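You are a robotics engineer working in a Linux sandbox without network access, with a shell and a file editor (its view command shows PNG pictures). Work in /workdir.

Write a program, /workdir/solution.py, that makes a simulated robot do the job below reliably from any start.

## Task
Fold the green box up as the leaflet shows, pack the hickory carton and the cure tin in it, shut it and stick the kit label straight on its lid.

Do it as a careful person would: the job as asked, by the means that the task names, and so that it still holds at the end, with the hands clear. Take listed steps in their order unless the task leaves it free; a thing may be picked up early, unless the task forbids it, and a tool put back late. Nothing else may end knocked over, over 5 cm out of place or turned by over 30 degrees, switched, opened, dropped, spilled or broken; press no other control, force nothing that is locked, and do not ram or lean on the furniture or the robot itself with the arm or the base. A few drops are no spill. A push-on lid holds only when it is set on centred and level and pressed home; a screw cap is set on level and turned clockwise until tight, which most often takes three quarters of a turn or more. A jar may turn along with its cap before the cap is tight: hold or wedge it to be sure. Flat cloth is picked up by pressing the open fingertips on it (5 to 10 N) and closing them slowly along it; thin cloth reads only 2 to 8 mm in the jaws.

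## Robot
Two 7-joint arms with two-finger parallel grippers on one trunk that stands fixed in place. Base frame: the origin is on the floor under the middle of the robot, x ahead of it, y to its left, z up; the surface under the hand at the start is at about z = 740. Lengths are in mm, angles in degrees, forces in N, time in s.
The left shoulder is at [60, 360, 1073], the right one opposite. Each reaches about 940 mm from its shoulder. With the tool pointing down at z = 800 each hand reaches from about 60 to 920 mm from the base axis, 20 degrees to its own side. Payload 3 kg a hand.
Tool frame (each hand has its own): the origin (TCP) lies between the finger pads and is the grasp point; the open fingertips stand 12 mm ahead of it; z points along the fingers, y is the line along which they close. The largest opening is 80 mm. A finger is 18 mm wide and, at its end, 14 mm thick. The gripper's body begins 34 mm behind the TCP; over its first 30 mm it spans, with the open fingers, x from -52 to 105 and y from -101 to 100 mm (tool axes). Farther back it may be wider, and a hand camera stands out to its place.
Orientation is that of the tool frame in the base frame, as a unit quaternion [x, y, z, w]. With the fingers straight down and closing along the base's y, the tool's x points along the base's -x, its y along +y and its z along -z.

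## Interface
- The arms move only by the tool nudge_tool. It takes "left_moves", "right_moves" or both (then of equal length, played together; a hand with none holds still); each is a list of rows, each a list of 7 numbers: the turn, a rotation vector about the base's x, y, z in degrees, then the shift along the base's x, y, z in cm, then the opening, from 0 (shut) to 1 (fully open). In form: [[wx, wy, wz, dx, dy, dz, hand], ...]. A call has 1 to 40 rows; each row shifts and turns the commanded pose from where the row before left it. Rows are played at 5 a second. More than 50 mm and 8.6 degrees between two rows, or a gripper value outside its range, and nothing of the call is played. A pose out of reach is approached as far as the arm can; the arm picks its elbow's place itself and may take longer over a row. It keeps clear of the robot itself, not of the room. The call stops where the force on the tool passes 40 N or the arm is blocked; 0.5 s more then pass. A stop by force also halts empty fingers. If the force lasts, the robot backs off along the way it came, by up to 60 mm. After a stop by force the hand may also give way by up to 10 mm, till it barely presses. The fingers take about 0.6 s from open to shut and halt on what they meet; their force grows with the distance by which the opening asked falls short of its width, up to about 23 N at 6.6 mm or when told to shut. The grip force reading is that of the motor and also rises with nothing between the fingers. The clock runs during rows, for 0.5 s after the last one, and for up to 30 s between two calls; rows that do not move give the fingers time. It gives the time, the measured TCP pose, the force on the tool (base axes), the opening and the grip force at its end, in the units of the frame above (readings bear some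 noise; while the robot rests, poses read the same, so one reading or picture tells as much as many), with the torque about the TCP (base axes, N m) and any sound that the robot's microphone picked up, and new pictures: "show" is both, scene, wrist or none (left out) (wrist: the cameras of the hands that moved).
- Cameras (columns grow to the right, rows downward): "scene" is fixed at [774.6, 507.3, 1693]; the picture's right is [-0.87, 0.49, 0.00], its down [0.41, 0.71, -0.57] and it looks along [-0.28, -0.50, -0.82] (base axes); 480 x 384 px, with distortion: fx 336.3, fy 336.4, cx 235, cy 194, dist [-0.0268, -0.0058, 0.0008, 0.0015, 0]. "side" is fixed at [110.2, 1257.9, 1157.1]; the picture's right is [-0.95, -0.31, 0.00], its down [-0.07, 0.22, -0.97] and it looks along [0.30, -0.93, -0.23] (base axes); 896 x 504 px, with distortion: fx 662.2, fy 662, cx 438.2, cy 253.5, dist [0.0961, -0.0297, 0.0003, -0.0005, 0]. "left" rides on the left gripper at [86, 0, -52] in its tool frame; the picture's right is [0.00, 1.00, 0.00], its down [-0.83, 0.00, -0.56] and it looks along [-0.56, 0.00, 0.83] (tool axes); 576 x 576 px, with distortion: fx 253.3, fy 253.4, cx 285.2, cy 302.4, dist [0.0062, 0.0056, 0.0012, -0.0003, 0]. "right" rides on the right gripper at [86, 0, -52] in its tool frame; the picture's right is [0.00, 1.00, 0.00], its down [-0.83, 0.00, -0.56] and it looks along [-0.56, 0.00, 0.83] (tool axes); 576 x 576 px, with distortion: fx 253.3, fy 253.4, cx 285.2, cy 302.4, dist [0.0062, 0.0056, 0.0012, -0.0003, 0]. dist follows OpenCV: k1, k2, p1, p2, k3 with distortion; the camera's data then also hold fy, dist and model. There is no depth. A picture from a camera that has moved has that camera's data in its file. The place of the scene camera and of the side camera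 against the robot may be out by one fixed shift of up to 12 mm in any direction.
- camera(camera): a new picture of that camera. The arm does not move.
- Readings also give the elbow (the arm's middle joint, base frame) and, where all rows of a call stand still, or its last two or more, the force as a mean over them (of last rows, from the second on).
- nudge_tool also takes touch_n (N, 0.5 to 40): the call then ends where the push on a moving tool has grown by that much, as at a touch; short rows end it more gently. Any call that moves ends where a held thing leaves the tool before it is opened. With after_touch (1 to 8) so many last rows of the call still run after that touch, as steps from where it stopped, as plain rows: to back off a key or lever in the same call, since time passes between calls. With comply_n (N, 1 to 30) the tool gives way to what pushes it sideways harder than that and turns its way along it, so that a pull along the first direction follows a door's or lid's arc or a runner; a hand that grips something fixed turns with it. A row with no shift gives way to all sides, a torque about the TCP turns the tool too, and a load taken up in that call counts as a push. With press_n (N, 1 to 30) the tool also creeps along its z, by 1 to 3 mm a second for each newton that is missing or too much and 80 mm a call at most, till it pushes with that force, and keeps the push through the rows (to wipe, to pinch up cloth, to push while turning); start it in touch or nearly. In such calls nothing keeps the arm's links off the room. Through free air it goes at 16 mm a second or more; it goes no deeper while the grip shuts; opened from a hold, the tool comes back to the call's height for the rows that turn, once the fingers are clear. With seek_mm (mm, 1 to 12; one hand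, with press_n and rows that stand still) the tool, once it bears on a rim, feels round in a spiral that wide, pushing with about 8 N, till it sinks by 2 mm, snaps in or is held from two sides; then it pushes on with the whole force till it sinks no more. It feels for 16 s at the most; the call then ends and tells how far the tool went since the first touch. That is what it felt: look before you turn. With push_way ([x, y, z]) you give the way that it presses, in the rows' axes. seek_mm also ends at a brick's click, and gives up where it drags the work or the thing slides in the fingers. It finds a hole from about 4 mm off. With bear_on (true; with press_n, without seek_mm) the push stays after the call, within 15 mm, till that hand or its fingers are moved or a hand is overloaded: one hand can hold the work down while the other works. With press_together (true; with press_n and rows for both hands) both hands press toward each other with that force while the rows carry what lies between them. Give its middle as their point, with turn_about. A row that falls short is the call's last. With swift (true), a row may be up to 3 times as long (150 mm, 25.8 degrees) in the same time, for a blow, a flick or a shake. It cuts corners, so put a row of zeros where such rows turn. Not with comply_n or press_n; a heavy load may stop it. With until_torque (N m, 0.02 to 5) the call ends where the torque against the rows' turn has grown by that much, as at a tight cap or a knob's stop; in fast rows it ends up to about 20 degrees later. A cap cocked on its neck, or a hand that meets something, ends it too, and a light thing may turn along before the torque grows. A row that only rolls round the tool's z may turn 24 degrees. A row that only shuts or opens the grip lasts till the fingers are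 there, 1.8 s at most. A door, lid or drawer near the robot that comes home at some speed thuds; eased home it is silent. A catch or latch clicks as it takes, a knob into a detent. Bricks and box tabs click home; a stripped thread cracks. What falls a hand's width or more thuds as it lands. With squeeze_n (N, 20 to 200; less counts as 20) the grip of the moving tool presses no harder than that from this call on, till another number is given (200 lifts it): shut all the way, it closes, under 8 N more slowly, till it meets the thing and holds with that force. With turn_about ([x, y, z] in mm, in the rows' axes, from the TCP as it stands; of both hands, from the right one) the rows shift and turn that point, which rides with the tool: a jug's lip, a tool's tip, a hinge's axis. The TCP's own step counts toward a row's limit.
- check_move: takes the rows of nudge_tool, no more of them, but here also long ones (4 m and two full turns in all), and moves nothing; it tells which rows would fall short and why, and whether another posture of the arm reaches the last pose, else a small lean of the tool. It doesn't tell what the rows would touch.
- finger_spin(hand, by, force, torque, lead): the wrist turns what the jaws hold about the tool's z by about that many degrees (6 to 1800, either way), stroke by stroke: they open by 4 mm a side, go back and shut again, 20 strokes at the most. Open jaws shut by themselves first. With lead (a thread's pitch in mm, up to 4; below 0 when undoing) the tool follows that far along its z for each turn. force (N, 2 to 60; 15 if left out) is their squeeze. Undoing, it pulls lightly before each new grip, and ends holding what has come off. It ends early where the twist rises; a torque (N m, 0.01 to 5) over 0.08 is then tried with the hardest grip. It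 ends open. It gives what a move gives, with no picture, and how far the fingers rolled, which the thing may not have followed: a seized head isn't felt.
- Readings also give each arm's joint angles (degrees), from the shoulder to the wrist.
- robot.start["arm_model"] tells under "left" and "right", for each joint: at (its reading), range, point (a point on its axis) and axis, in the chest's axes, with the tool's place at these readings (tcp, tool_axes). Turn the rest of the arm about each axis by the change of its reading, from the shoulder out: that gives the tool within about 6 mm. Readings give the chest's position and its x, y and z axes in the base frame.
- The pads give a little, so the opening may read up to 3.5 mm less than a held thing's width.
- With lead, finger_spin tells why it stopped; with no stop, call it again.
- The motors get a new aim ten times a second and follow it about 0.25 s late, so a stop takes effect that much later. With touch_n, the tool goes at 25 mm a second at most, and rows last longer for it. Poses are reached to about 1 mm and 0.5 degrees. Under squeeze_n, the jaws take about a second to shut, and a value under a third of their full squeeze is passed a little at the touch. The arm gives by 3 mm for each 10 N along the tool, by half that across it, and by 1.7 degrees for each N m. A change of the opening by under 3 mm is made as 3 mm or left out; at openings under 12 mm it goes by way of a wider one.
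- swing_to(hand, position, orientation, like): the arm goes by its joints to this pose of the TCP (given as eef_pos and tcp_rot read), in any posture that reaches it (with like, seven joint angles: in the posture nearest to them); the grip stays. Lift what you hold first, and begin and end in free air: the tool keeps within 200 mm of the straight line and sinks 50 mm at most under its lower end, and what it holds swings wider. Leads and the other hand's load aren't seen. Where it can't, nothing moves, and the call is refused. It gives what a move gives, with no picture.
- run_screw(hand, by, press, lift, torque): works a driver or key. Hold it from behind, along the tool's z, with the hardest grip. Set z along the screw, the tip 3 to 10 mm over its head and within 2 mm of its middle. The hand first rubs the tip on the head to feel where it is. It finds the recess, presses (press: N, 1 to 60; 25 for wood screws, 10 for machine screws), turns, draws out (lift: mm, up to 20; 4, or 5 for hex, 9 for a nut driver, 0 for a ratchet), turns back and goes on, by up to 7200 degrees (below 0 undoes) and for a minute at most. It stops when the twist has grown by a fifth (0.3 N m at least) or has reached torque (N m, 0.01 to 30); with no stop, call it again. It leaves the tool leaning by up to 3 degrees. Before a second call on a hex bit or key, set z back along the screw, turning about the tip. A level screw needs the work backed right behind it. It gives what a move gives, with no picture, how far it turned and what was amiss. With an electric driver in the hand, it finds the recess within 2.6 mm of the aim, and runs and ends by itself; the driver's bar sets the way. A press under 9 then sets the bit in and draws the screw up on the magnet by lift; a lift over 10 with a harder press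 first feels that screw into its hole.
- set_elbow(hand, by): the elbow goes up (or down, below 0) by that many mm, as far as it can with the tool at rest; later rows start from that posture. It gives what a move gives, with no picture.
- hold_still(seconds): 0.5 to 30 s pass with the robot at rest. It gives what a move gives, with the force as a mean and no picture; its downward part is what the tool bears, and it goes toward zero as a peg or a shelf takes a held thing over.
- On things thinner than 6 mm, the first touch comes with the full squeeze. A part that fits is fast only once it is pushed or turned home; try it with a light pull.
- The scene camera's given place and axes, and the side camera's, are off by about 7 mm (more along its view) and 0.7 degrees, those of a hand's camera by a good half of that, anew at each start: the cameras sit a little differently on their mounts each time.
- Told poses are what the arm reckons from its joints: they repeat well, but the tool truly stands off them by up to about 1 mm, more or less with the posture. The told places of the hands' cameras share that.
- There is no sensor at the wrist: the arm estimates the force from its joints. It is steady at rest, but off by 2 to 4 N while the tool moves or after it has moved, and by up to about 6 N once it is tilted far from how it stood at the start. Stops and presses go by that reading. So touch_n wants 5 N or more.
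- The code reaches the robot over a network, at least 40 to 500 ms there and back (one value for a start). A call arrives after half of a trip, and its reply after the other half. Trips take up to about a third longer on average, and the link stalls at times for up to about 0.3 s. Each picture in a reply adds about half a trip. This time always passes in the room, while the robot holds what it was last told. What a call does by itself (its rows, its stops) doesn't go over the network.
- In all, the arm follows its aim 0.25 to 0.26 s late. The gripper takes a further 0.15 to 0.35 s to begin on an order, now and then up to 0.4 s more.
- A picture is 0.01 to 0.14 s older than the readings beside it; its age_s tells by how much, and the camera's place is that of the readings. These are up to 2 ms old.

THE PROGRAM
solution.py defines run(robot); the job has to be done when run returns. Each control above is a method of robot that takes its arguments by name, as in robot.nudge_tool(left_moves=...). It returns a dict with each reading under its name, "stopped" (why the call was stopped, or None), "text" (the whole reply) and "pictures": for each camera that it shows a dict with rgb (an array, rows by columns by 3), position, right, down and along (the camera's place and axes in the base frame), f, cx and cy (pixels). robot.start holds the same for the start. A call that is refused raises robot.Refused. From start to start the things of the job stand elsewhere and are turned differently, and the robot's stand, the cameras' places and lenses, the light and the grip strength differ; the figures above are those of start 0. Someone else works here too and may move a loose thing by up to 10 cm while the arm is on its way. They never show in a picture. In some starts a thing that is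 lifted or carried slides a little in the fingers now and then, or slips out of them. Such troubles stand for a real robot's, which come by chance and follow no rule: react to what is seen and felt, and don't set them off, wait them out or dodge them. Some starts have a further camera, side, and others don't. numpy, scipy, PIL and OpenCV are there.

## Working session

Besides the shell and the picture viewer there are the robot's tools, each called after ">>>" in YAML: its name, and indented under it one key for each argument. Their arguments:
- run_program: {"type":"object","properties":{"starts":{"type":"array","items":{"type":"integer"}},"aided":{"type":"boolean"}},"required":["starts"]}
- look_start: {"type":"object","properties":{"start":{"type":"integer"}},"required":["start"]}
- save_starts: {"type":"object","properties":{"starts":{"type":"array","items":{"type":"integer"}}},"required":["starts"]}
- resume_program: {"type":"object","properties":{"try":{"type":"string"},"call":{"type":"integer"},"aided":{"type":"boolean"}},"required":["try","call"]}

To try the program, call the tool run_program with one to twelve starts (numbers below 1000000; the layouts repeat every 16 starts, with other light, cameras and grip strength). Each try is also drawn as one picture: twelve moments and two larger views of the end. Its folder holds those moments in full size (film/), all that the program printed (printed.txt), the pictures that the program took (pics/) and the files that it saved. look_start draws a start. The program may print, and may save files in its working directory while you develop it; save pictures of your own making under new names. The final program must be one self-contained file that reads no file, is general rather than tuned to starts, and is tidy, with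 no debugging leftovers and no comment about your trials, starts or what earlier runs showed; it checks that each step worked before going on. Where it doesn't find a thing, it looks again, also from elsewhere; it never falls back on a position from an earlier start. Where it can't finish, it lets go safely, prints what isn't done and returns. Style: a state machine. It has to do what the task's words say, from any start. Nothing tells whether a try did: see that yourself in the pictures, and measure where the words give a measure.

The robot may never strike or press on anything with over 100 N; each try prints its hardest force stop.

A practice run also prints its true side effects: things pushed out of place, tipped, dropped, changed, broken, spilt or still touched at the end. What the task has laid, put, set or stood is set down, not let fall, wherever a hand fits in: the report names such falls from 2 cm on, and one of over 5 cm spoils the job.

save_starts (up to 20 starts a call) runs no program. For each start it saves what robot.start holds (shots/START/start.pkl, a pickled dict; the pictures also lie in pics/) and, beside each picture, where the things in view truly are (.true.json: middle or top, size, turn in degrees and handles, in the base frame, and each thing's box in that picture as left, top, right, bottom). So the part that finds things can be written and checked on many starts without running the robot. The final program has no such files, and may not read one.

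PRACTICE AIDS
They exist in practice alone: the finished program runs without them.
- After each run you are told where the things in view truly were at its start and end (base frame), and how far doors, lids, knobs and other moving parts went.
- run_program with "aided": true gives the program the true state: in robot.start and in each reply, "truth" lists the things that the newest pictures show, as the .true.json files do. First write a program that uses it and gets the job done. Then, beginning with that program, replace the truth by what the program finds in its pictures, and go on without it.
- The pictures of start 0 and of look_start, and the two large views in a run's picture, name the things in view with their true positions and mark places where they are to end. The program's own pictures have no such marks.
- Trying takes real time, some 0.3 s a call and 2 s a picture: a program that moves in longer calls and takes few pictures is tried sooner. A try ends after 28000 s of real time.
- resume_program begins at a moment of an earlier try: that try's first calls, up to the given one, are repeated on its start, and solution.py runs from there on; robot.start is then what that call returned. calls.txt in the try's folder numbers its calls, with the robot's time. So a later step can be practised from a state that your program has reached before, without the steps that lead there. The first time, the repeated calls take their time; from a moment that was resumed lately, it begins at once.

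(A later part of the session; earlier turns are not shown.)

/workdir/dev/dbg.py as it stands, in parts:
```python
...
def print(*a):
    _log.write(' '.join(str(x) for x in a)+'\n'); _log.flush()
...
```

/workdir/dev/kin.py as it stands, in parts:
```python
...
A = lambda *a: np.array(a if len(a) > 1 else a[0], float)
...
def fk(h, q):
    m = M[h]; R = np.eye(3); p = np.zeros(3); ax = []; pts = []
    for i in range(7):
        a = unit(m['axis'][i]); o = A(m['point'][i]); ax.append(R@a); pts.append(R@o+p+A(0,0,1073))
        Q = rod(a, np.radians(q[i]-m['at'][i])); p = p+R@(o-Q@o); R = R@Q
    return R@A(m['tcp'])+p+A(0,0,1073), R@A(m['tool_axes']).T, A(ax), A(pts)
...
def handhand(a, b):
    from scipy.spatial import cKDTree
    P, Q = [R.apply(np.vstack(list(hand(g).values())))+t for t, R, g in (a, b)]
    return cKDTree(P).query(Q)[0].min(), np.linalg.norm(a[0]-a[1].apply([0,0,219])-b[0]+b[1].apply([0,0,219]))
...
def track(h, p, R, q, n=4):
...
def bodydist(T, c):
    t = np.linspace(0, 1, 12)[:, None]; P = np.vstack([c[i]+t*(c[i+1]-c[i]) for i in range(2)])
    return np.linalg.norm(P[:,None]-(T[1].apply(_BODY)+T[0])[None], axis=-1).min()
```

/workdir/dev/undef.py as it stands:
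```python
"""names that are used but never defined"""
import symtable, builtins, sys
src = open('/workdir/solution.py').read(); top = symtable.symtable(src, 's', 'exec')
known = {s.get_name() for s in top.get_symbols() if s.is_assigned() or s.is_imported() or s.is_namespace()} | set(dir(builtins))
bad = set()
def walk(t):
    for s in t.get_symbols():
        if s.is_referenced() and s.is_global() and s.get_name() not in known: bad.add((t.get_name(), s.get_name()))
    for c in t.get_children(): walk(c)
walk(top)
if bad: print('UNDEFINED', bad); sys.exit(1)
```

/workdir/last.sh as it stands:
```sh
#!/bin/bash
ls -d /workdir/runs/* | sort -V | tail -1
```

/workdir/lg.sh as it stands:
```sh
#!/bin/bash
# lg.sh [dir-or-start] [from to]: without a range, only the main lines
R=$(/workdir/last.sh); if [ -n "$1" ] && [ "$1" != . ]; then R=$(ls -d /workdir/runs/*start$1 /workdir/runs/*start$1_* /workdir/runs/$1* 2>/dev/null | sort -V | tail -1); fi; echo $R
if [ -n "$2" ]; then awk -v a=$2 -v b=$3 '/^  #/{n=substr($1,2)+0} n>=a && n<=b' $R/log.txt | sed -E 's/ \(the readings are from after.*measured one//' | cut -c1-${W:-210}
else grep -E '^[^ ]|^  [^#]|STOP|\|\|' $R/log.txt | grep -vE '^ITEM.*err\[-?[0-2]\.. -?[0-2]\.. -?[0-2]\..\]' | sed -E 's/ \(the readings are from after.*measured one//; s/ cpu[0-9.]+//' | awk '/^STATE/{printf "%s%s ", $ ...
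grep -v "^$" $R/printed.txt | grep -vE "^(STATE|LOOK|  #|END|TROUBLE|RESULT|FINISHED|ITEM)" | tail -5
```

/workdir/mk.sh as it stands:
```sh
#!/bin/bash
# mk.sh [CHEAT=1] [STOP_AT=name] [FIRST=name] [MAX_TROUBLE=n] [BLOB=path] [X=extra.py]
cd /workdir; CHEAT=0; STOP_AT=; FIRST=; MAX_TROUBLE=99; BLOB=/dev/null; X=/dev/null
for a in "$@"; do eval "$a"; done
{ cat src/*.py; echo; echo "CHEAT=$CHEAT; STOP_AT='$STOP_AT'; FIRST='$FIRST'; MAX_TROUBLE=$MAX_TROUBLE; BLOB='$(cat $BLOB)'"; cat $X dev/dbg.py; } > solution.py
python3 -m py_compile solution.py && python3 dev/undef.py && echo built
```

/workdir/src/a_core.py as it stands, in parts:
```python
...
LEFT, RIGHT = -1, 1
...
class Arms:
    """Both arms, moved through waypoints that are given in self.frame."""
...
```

View /workdir/runs/107_start124/film.png

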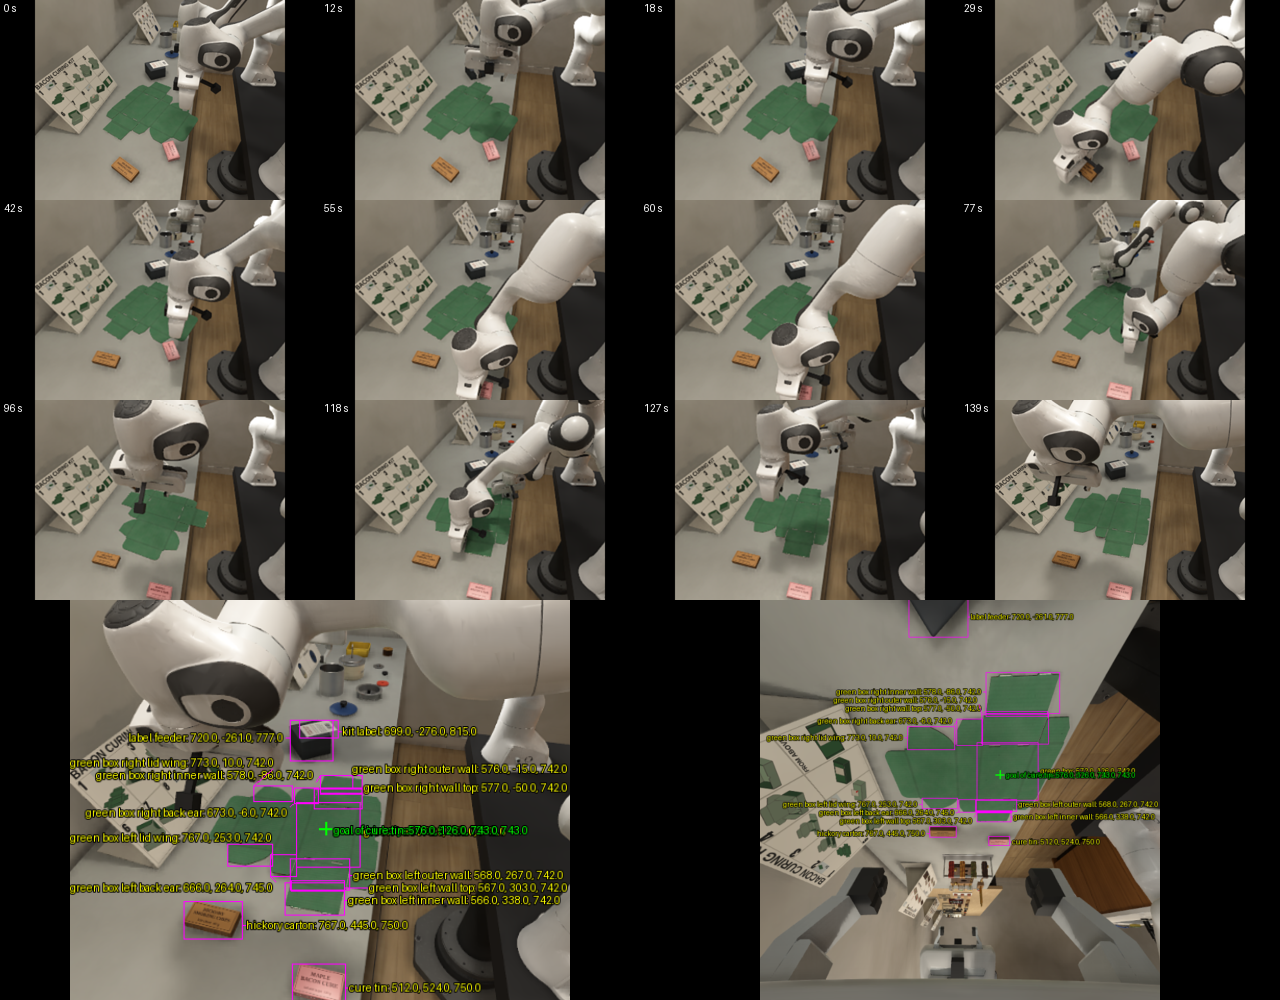

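```bash
cd /workdir; head -c 1500 runs/107_start124/calls.txt | tail -c 700; cat > tmp/k8.py <<'E'
import sys; sys.path.insert(0,'/workdir/dev')
from kin import *
def go(h,q,ps,n=30):
    q=A(q)
    for p,R in ps:
        t,Q,_,_=fk(h,q); R0=Rot.from_matrix(Q); d=(R*R0.inv()).as_rotvec()
        for s in np.linspace(0,1,n+1)[1:]: q=track(h,t+(p-t)*s,Rot.from_rotvec(d*s)*R0,q,8)[0]
        print(q)
    return q
for q0,q1 in (([-46,2,39,111,19,71,-104],[-98,-30,137,147,65,22,-20]),([-30,2,24,111,20,70,-103],[-16,26,19,142,-33,15,34])):
    t,Q,_,pts=fk('left',A(q1)); R=Rot.from_matrix(Q); print('goal',t,q1,'elbow',pts[3])
    go('left',q0,[(t+A(0,0,136),R),(t,R)])
E
python3 tmp/k8.py
```

```text
_tool
12 32.6 s nudge_tool
13 34.5 s nudge_tool
14 37.0 s nudge_tool
15 38.8 s nudge_tool
16 41.9 s nudge_tool
17 45.5 s nudge_tool
18 47.4 s nudge_tool
19 49.0 s nudge_tool
20 50.8 s nudge_tool
21 52.0 s nudge_tool
22 54.6 s nudge_tool
23 55.6 s nudge_tool
24 57.6 s nudge_tool
25 59.8 s nudge_tool
26 61.6 s nudge_tool
27 66.1 s nudge_tool
28 69.2 s swing_to
29 71.0 s swing_to
30 76.5 s nudge_tool
31 79.2 s nudge_tool
32 87.9 s nudge_tool
33 89.7 s nudge_tool
34 96.1 s nudge_tool
35 98.3 s swing_to
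36 100.6 s swing_to
37 106.1 s nudge_tool
38 109.1 s nudge_tool
39 117.6 s nudge_tool
40 122.4 s nudge_tool
41 127.2 s nudge_tool
42 132.9 s nudge_tool
43 135.6 s nudge_tool
44 138.8 s nudge_tool
goal [422.  178.2 768.1] [-98, -30, 137, 147, 65, 22, -20] elbow [ 144.9  159.6 1316.5]
[-45.6 -23.   77.6 153.1  38.2  38.1  -0.5]
[-98.7 -29.7 137.6 147.1  64.4  21.6 -19.6]
goal [510.8 289.  765.4] [-16, 26, 19, 142, -33, 15, 34] elbow [ 268.   391.7 1322.8]
[-26.9   1.7  35.6 146.1  -1.8  31.9  11. ]
[-14.5  25.7  17.8 142.2 -31.2  14.6  32.7]
```

```bash
cd /workdir; grep -h "other arm" runs/*/log.txt runs/*/printed.txt 2>/dev/null | cut -c1-330 | tail -12; cat > tmp/k8.py <<'E'
import sys; sys.path.insert(0,'/workdir/dev')
from kin import *
def chain(h,q):
    t,Q,_,p=fk(h,A(q)); return np.vstack([p[1],p[3],p[5],p[6],t-Q[:,2]*100,t-Q[:,2]*34]),t,Q
for l,r in (([-5,13,20,157,31,9,-106],[31,44,18,107,19,-3,21]),([7,42,27,98,-5,66,-146],[47,0,3,138,0,42,-39])):
    (a,ta,Qa),(b,tb,Qb)=chain('left',l),chain('right',r); print(a,b,sep='\n')
    s=np.linspace(0,1,15)[:,None]
    print(A([[np.linalg.norm((a[i]+s*(a[i+1]-a[i]))[:,None]-(b[j]+s*(b[j+1]-b[j]))[None],axis=-1).min() for j in range(5)] for i in range(5)]).round())
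    print(handhand((ta+Qa[:,2]*12,Rot.from_matrix(Qa),3),(tb+Qb[:,2]*12,Rot.from_matrix(Qb),70)), bodydist((ta+Qa[:,2]*12,Rot.from_matrix(Qa)),b[1:4]), bodydist((tb+Qb[:,2]*12,Rot.from_matrix(Qb)),a[1:4]))
E
python3 tmp/k8.py; W=300 ./lg.sh 117 108 113 | sed -E 's/## .*//'
```

```text
  #191 raise_side_flap:1150 t=527 | r[103.9 -5.2 129.5] F[-1 -1 1] g79.6 J[-74 -81 102 151 103 84 -136][12 29 32 120 1 21 39] || right hand out of reach, approached as far as the arm can: row 9 (row 9: the arm would meet the other arm; short by 9.0 mm and 1.0 degrees) ## F=90 LO=8 Lfe=81 Lbe=73 RO=18 RT=4 RI=70 Rfe=83 Rbe=79 box
  #204 raise_side_flap:1150 t=564 | r[102.2 -4.4 129.5] F[-1 -2 -0] g79.6 J[-95 -31 118 151 80 37 -138][40 25 6 118 29 25 19] || right hand out of reach, approached as far as the arm can: row 9 (row 9: the arm would meet the other arm; short by 8.0 mm and 1.0 degrees) ## F=90 LO=8 Lfe=81 Lbe=73 RO=18 RT=4 RI=70 Rfe=83 Rbe=79 box
  #49 let_go:1383 t=130 | r[269.0 65.6 110.3] F[-0 0 1] g24.0 J[-114 -49 136 116 45 78 -10][14 15 47 142 -22 30 81] || right hand out of reach, approached as far as the arm can: row 9 (row 9: the arm would meet the other arm; short by 5.0 mm and 0.0 degrees) ## F=17 box[410 116] y-89
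  #262 hold_by_tuck:1236 t=702 | r[40.0 32.8 289.9] F[-1 -0 1] g64.0 J[-95 -37 122 149 143 20 -102][32 30 22 83 -15 67 -34] || right hand out of reach, approached as far as the arm can: row 10 (row 10: the arm would meet the other arm; short by 23.0 mm and 0.0 degrees) ## F=90 B=91 lid=2 LT=86 LI=94 Lw=91 Rw=91 box[0 1] y0
  #280 unpinch:1002 t=756 | r[15.8 49.2 222.9] F[-2 2 3] g44.8 J[-113 -23 154 148 55 -0 -11][-20 30 69 124 -96 52 20] || right hand out of reach, approached as far as the arm can: row 4 (row 4: the arm would meet the other arm; short by 18.0 mm and 0.0 degrees) ## F=90 B=91 lid=-17 tk=53 LT=87 LI=93 Lw=92 RT=88 Rw=90 box[1 1] y0
  #271 unpinch:1002 t=727 | r[45.4 54.9 241.7] F[-2 2 3] g44.6 J[-12 15 28 157 22 7 -96][47 25 4 103 -51 38 -3] || right hand out of reach, approached as far as the arm can: row 5 (row 5: the arm would meet the other arm; short by 13.0 mm and 0.0 degrees) ## F=90 B=91 lid=-25 tk=52 LT=86 LI=93 Rw=92 box[-0 -1] y-0
  #323 lay_label:1364 t=866 | r[29.9 -126.5 203.3] F[-2 -1 1] g20.4 J[7 42 27 98 -5 66 -146][47 0 3 138 -0 42 -39] || right hand out of reach, approached as far as the arm can: row 10 (row 10: the arm would meet the other arm; short by 17.0 mm and 0.0 degrees) ## F=89 B=91 lid=91 tk=88 LT=86 Lw=92 Rw=92 box[-1 1] y1 label[19.5 -
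  #112 fold_back_ear:1140 t=312 | r[39.5 65.1 82.5] F[1 1 1] g69.4 STOP: stopped in row 25 (left hand): the arm was blocked (arm near the other arm); the commanded pose is now the measured one J[-5 13 20 157 31 9 -106][31 44 18 107 19 -3 21] ## F=90 B=56 lid=9 Lfe=83 Lbe=73 Rbe=139 box[-1 0] y0
TROUBLE fold_ears stopped in row 25 (left hand): the arm was blocked (arm near the other arm); the commanded pose is now the measured one
fold_ears: stopped in row 25 (left hand): the arm was blocked (arm near the other arm); the commanded pose is now the measured one
{'stopped': None, 'text': 'right hand would fall short: row 1 (row 1: the arm would meet the other arm; short by 86.0 mm and 0.0 degrees; no clear posture reaches the last pose from here; it does with the tool turned by [21.0, -14.0, -16.0] degrees about the base axes)', 'right hand would fall short': 'row 1 (row 1: the arm woul
{'stopped': None, 'text': 'right hand would fall short: row 13, 14, 15, 16, 17, 18, 19, 20 (row 13: the arm would meet the other arm; short by 10.0 mm and 0.0 degrees; no clear posture reaches the last pose from here; it does with the tool turned by [21.0, -14.0, -16.0] degrees about the base axes)', 'right hand would fall short
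[[  60.   360.  1073. ]
 [ 208.5  344.6 1363.4]
 [ 349.4  279.4 1002.7]
 [ 435.2  285.9  894.1]
 [ 435.3  286.   894.1]
 [ 436.   275.1  829. ]]
[[  60.  -360.  1073. ]
 [ 283.4 -196.1 1245.8]
 [ 430.7   33.6  963.2]
 [ 536.7  108.1  914.4]
 [ 536.8  108.1  914.4]
 [ 555.3  141.   860.3]]
[[557. 492. 499. 555. 555.]
 [511. 262. 256. 269. 269.]
 [538. 252. 206. 206. 191.]
 [616. 262. 206. 206. 191.]
 [616. 262. 206. 206. 182.]]
(np.float64(26.04113993849745), np.float64(259.37238058653026)) 148.35230158842444 100.0615890294446
[[  60.   360.  1073. ]
 [ 319.5  290.4 1258.6]
 [ 574.1   79.9 1046.1]
 [ 593.1   30.3  918.2]
 [ 593.2   30.2  918.2]
 [ 564.5   30.1  858.7]]
[[  60.  -360.  1073. ]
 [ 113.  -296.9 1389. ]
 [ 317.6  -53.  1158.8]
 [ 374.1   14.4 1051.9]
 [ 374.1   14.5 1051.9]
 [ 374.1   14.5  985.9]]
[[636. 358. 346. 349. 349.]
 [625. 268. 187. 187. 187.]
 [662. 310. 210. 210. 210.]
 [679. 375. 257. 257. 230.]
 [673. 375. 257. 257. 227.]]
(np.float64(83.97587584055603), np.float64(302.6713731729066)) 226.35976257869402 95.21011658546489
/workdir/runs/107_start117
  #108 carry_box:1035 t=298 | l[-59.6 -66.3 46.0] F[1 1 -0] g2.9 J[-5 12 20 157 32 10 -107][7 5 10 108 20 62 -82] 
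  #109 carry_box:1036 t=299 | l[-59.8 -66.7 41.9] F[-0 -2 5] g2.9 J[-5 13 20 157 32 10 -107][7 5 10 108 20 62 -82] 
  #110 fold_ears:1593 t=301 | l[-59.9 -66.6 41.9] F[1 -2 6] g2.9 J[-4 13 20 157 32 10 -106][7 5 10 108 20 62 -82] 
  #111 fold_back_ear:1139 t=304 | r[155.1 68.7 20.5] F[1 1 0] g69.4 J[-4 13 19 157 31 9 -106][15 44 24 110 54 17 -110] 
  #112 fold_back_ear:1140 t=312 | r[39.5 65.1 82.5] F[1 1 1] g69.4 STOP: stopped in row 25 (left hand): the arm was blocked (arm near the other arm); the commanded pose is now the measured one J[-5 13 20 157 31 9 -106][31 44 18 107 19 -3 21] 
TROUBLE fold_ears stopped in row 25 (left hand): the arm was blocked (arm near the other arm); the commanded pose is now the measured one
fold_ears: stopped in row 25 (left hand): the arm was blocked (arm near the other arm); the commanded pose is now the measured one
  #113 let_go:1415 t=316 | r[550.9 140.3 289.7] F[2 -1 0] g80.0 J[-4 13 20 157 31 10 -106][31 16 15 115 18 16 29] 
```

```bash
cd /workdir; cat > dev/x3.py <<'E'
_both = Arms.both
def _b(self, paths, step=30, angle=7, loaded=False, giving=False, **o):
    if step == 11:
        n = len(paths[LEFT])
        for i in range(0, n, 2): _both(self, {s: p[i:i+2] for s, p in paths.items()}, step, angle, loaded, giving, **o)
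        raise _End
    return _both(self, paths, step, angle, loaded, giving, **o)
Arms.both = _b
E
./mk.sh BLOB=runs/107_start124/state033.bin X=dev/x3.py MAX_TROUBLE=0
```

```text
built
```

>>> resume_program:
  try: "107_start124"
  call: 33
  aided: true

```text
start 124: the program ran to its end; ended at 127 s after 16 calls; force stops 0; side effects: ck box left back ear is still touched; picture: runs/108_start124/film.png
truly, at the start (base frame, mm): green box middle [722.0, 80.0, 742.0], turned 70.0 degrees; hickory carton middle [671.0, 468.0, 750.0], turned 157.0 degrees; green box inside top [719.0, 82.0, 743.0], turned 70.0 degrees; cure tin middle [503.0, 339.0, 750.0], turned 119.0 degrees; kit label middle [699.0, -276.0, 815.0], turned -54.0 degrees; green box left back ear middle [584.0, -13.0, 742.0], turned to -0.0 degrees (shut 90.0, open 0.0); green box left lid wing middle [495.0, 34.0, 742.0], turned to -0.0 degrees (shut 90.0, open 0.0); green box left inner wall middle [650.0, -119.0, 742.0], turned to -0.0 degrees (shut 90.0, open 0.0); green box left wall top middle [662.0, -86.0, 742.0], turned to -0.0 degrees (shut 90.0, open 0.0); green box tuck flap middle [450.0, 179.0, 742.0], turned to 0.0 degrees (shut 90.0, open 0.0); green box left outer wall middle [674.0, -52.0, 742.0], turned to 0.0 degrees (shut 90.0, open 0.0); green box right lid wing middle [578.0, 262.0, 742.0], turned to -0.0 degrees (shut 90.0, open 0.0); green box lid middle [538.0, 147.0, 742.0], turned to -0.0 degrees (shut 90.0, open 0.0); green box back wall middle [629.0, 114.0, 742.0], turned to -0.0 degrees (shut 90.0, open 0.0); green box right back ear middle [677.0, 240.0, 742.0], turned to -0.0 degrees (shut 90.0, open 0.0); label feeder middle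 [720.0, -261.0, 777.0], turned -54.0 degrees
truly, at the end (base frame, mm): green box middle [588.0, 119.0, 742.0], turned -88.0 degrees; hickory carton middle [767.0, 445.0, 750.0], turned 179.0 degrees; green box inside top [592.0, 119.0, 743.0], turned -88.0 degrees; cure tin middle [512.0, 524.0, 750.0], turned -180.0 degrees; kit label middle [699.0, -276.0, 815.0], turned -54.0 degrees; green box left back ear middle [681.0, 258.0, 742.0], turned to 0.2 degrees (shut 90.0, open 0.0); green box right front ear middle [496.0, -19.0, 742.0], turned to 0.0 degrees (shut 90.0, open 0.0); green box right wall top middle [595.0, -58.0, 742.0], turned to -0.0 degrees (shut 90.0, open 0.0); green box right inner wall middle [597.0, -93.0, 742.0], turned to 0.0 degrees (shut 90.0, open 0.0); green box right outer wall middle [594.0, -22.0, 742.0], turned to -0.0 degrees (shut 90.0, open 0.0); green box left wall top middle [582.0, 296.0, 742.0], turned to -0.0 degrees (shut 90.0, open 0.0); green box left inner wall middle [580.0, 331.0, 742.0], turned to 0.0 degrees (shut 90.0, open 0.0); green box left outer wall middle [583.0, 260.0, 742.0], turned to 0.0 degrees (shut 90.0, open 0.0); green box left lid wing middle [782.0, 248.0, 742.0], turned to 0.0 degrees (shut 90.0, open 0.0); green box back wall middle [688.0, 123.0, 742.0], turned to -0.0 degrees (shut 90.0, open 0.0); green box front wall middle [490.0, 115.0, 742.0], turned to 0.0 degrees (shut 90.0, open 0.0)
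truly, parts that move: green box left back ear turns from 90 (shut) to 0 (open) degrees: -0 at the start, -0 to 0.5 on the way, 0.2 at the end; green box left lid wing turns from 90 (shut) to 0 (open) degrees: -0 at the start, -0 to -0 on the way, 0 at the end; green box left inner wall turns from 90 (shut) to 0 (open) degrees: -0 at the start, -0 to -0 on the way, 0 at the end; green box left wall top turns from 90 (shut) to 0 (open) degrees: -0 at the start, -0 to -0 on the way, -0 at the end; green box tuck flap turns from 90 (shut) to 0 (open) degrees: 0 at the start, 0 to 0 on the way, 0 at the end; green box left outer wall turns from 90 (shut) to 0 (open) degrees: 0 at the start, 0 to 0.2 on the way, 0 at the end; green box right lid wing turns from 90 (shut) to 0 (open) degrees: -0 at the start, -0 to -0 on the way, 0 at the end; green box lid turns from 90 (shut) to 0 (open) degrees: -0 at the start, -0 to -0 on the way, 0 at the end
```

```bash
cd /workdir; W=230 ./lg.sh . 37 70 | sed -E 's/_b:[0-9]+ t=[0-9]+//'
```

```text
/workdir/runs/108_start124
  #37 place_blank:1551 t=106 | l[420.2 185.5 14.8] F[-1 -0 -0] g0.0 | r[767.5 -52.5 14.5] F[-0 -1 -0] g0.0 J[-98 -30 136 148 66 22 -22][27 66 -6 59 7 56 81] ##  box[592 68] y-9
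  #38 place_blank:1552 t=109 | l[426.0 178.2 0.5] F[-1 -0 -1] g0.0 | r[761.8 -44.7 0.8] F[-0 -2 -1] g0.0 J[-100 -34 139 145 69 23 -23][28 67 -6 59 7 54 82] ##  box[592 68] y-9
  #39 place_blank:1553 t=111 | l[440.0 186.8 0.4] F[-1 -1 0] g0.0 | r[756.9 -64.8 0.6] F[-0 -0 -2] g0.0 J[-102 -34 139 143 68 23 -24][27 64 -6 66 7 51 80] ##  box[598 67] y-12
  #40 place_blank:1553 t=112 | l[452.1 215.5 0.8] F[-1 -2 1] g0.0 | r[723.1 -86.2 0.9] F[1 -1 -1] g0.0 J[-106 -35 138 143 68 24 -28][28 56 -6 81 8 44 79] ##  box[589 70] y-22
  #41 place_blank:1553 t=114 | l[470.0 241.5 0.8] F[-0 -0 -1] g0.0 | r[686.7 -101.2 1.1] F[-0 -2 -2] g0.0 J[-110 -36 138 142 68 25 -32][28 50 -6 94 8 37 78] ##  box[582 75] y-31
  #42 place_blank:1553 t=116 | l[490.4 263.2 0.6] F[-1 -1 0] g0.0 | r[647.8 -109.7 0.8] F[-1 -2 -1] g0.0 J[-113 -38 136 139 67 27 -34][29 44 -6 104 8 32 78] ##  box[575 81] y-41
  #43 place_blank:1553 t=117 | l[515.4 281.1 0.5] F[-0 0 0] g0.0 | r[609.7 -110.4 0.8] F[-2 -1 -1] g0.0 J[-116 -40 136 136 66 30 -36][31 40 -6 112 8 28 79] ##  box[570 88] y-50
  #44 place_blank:1553 t=119 | l[542.4 294.3 0.8] F[-1 -1 -1] g0.0 | r[571.0 -105.6 0.9] F[0 -0 -2] g0.0 J[-120 -42 135 132 64 32 -36][33 37 -6 120 9 24 81] ##  box[565 95] y-60
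  #45 place_blank:1553 t=120 | l[570.7 302.1 0.5] F[-1 1 -0] g0.0 | r[534.1 -98.4 0.8] F[-1 -2 -2] g0.0 J[-122 -45 135 127 62 35 -35][35 34 -6 126 9 20 82] ##  box[561 103] y-69
  #46 place_blank:1553 t=122 | l[600.3 304.9 0.6] F[-1 -1 -0] g0.0 | r[499.1 -84.7 0.9] F[-0 -0 -0] g0.0 J[-125 -48 134 121 61 38 -34][39 31 -5 131 10 18 85] ##  box[558 111] y-79
  #47 place_blank:1553 t=124 | l[628.5 303.6 0.5] F[-1 0 -0] g0.0 | r[466.4 -64.1 0.9] F[-1 -3 -1] g0.0 J[-128 -51 135 116 59 40 -31][43 30 -5 134 10 16 89] ##  box[557 120] y-88
  #48 place_blank:1553 t=125 | l[661.6 303.5 0.4] F[-0 -1 0] g0.0 | r[499.5 -64.1 1.0] F[-2 -1 0] g0.0 J[-130 -55 135 108 58 43 -29][41 32 -6 128 10 19 87] ##  box[572 119] y-88
  #49 place_blank:1553 t=126 | l[678.6 303.4 0.7] F[-1 -1 0] g0.0 | r[515.6 -63.8 1.0] F[-2 -1 -1] g0.0 J[-132 -56 135 104 57 45 -28][40 34 -6 126 9 21 86] ##  box[588 119] y-88
END
RESULT kit label[399 97 75] y34 t0; cure tin[-407 -62 10] y88 t0; hickory carton[-320 190 10] y87 t0; F=0 B=-0 lid=0 tk=0 LO=0 LT=-0 LI=0 Lfe=0 Lbe=0 Lw=0 RO=0 RT=-0 RI=0 Rfe=0 Rw=0
FINISHED #49 t=126
```

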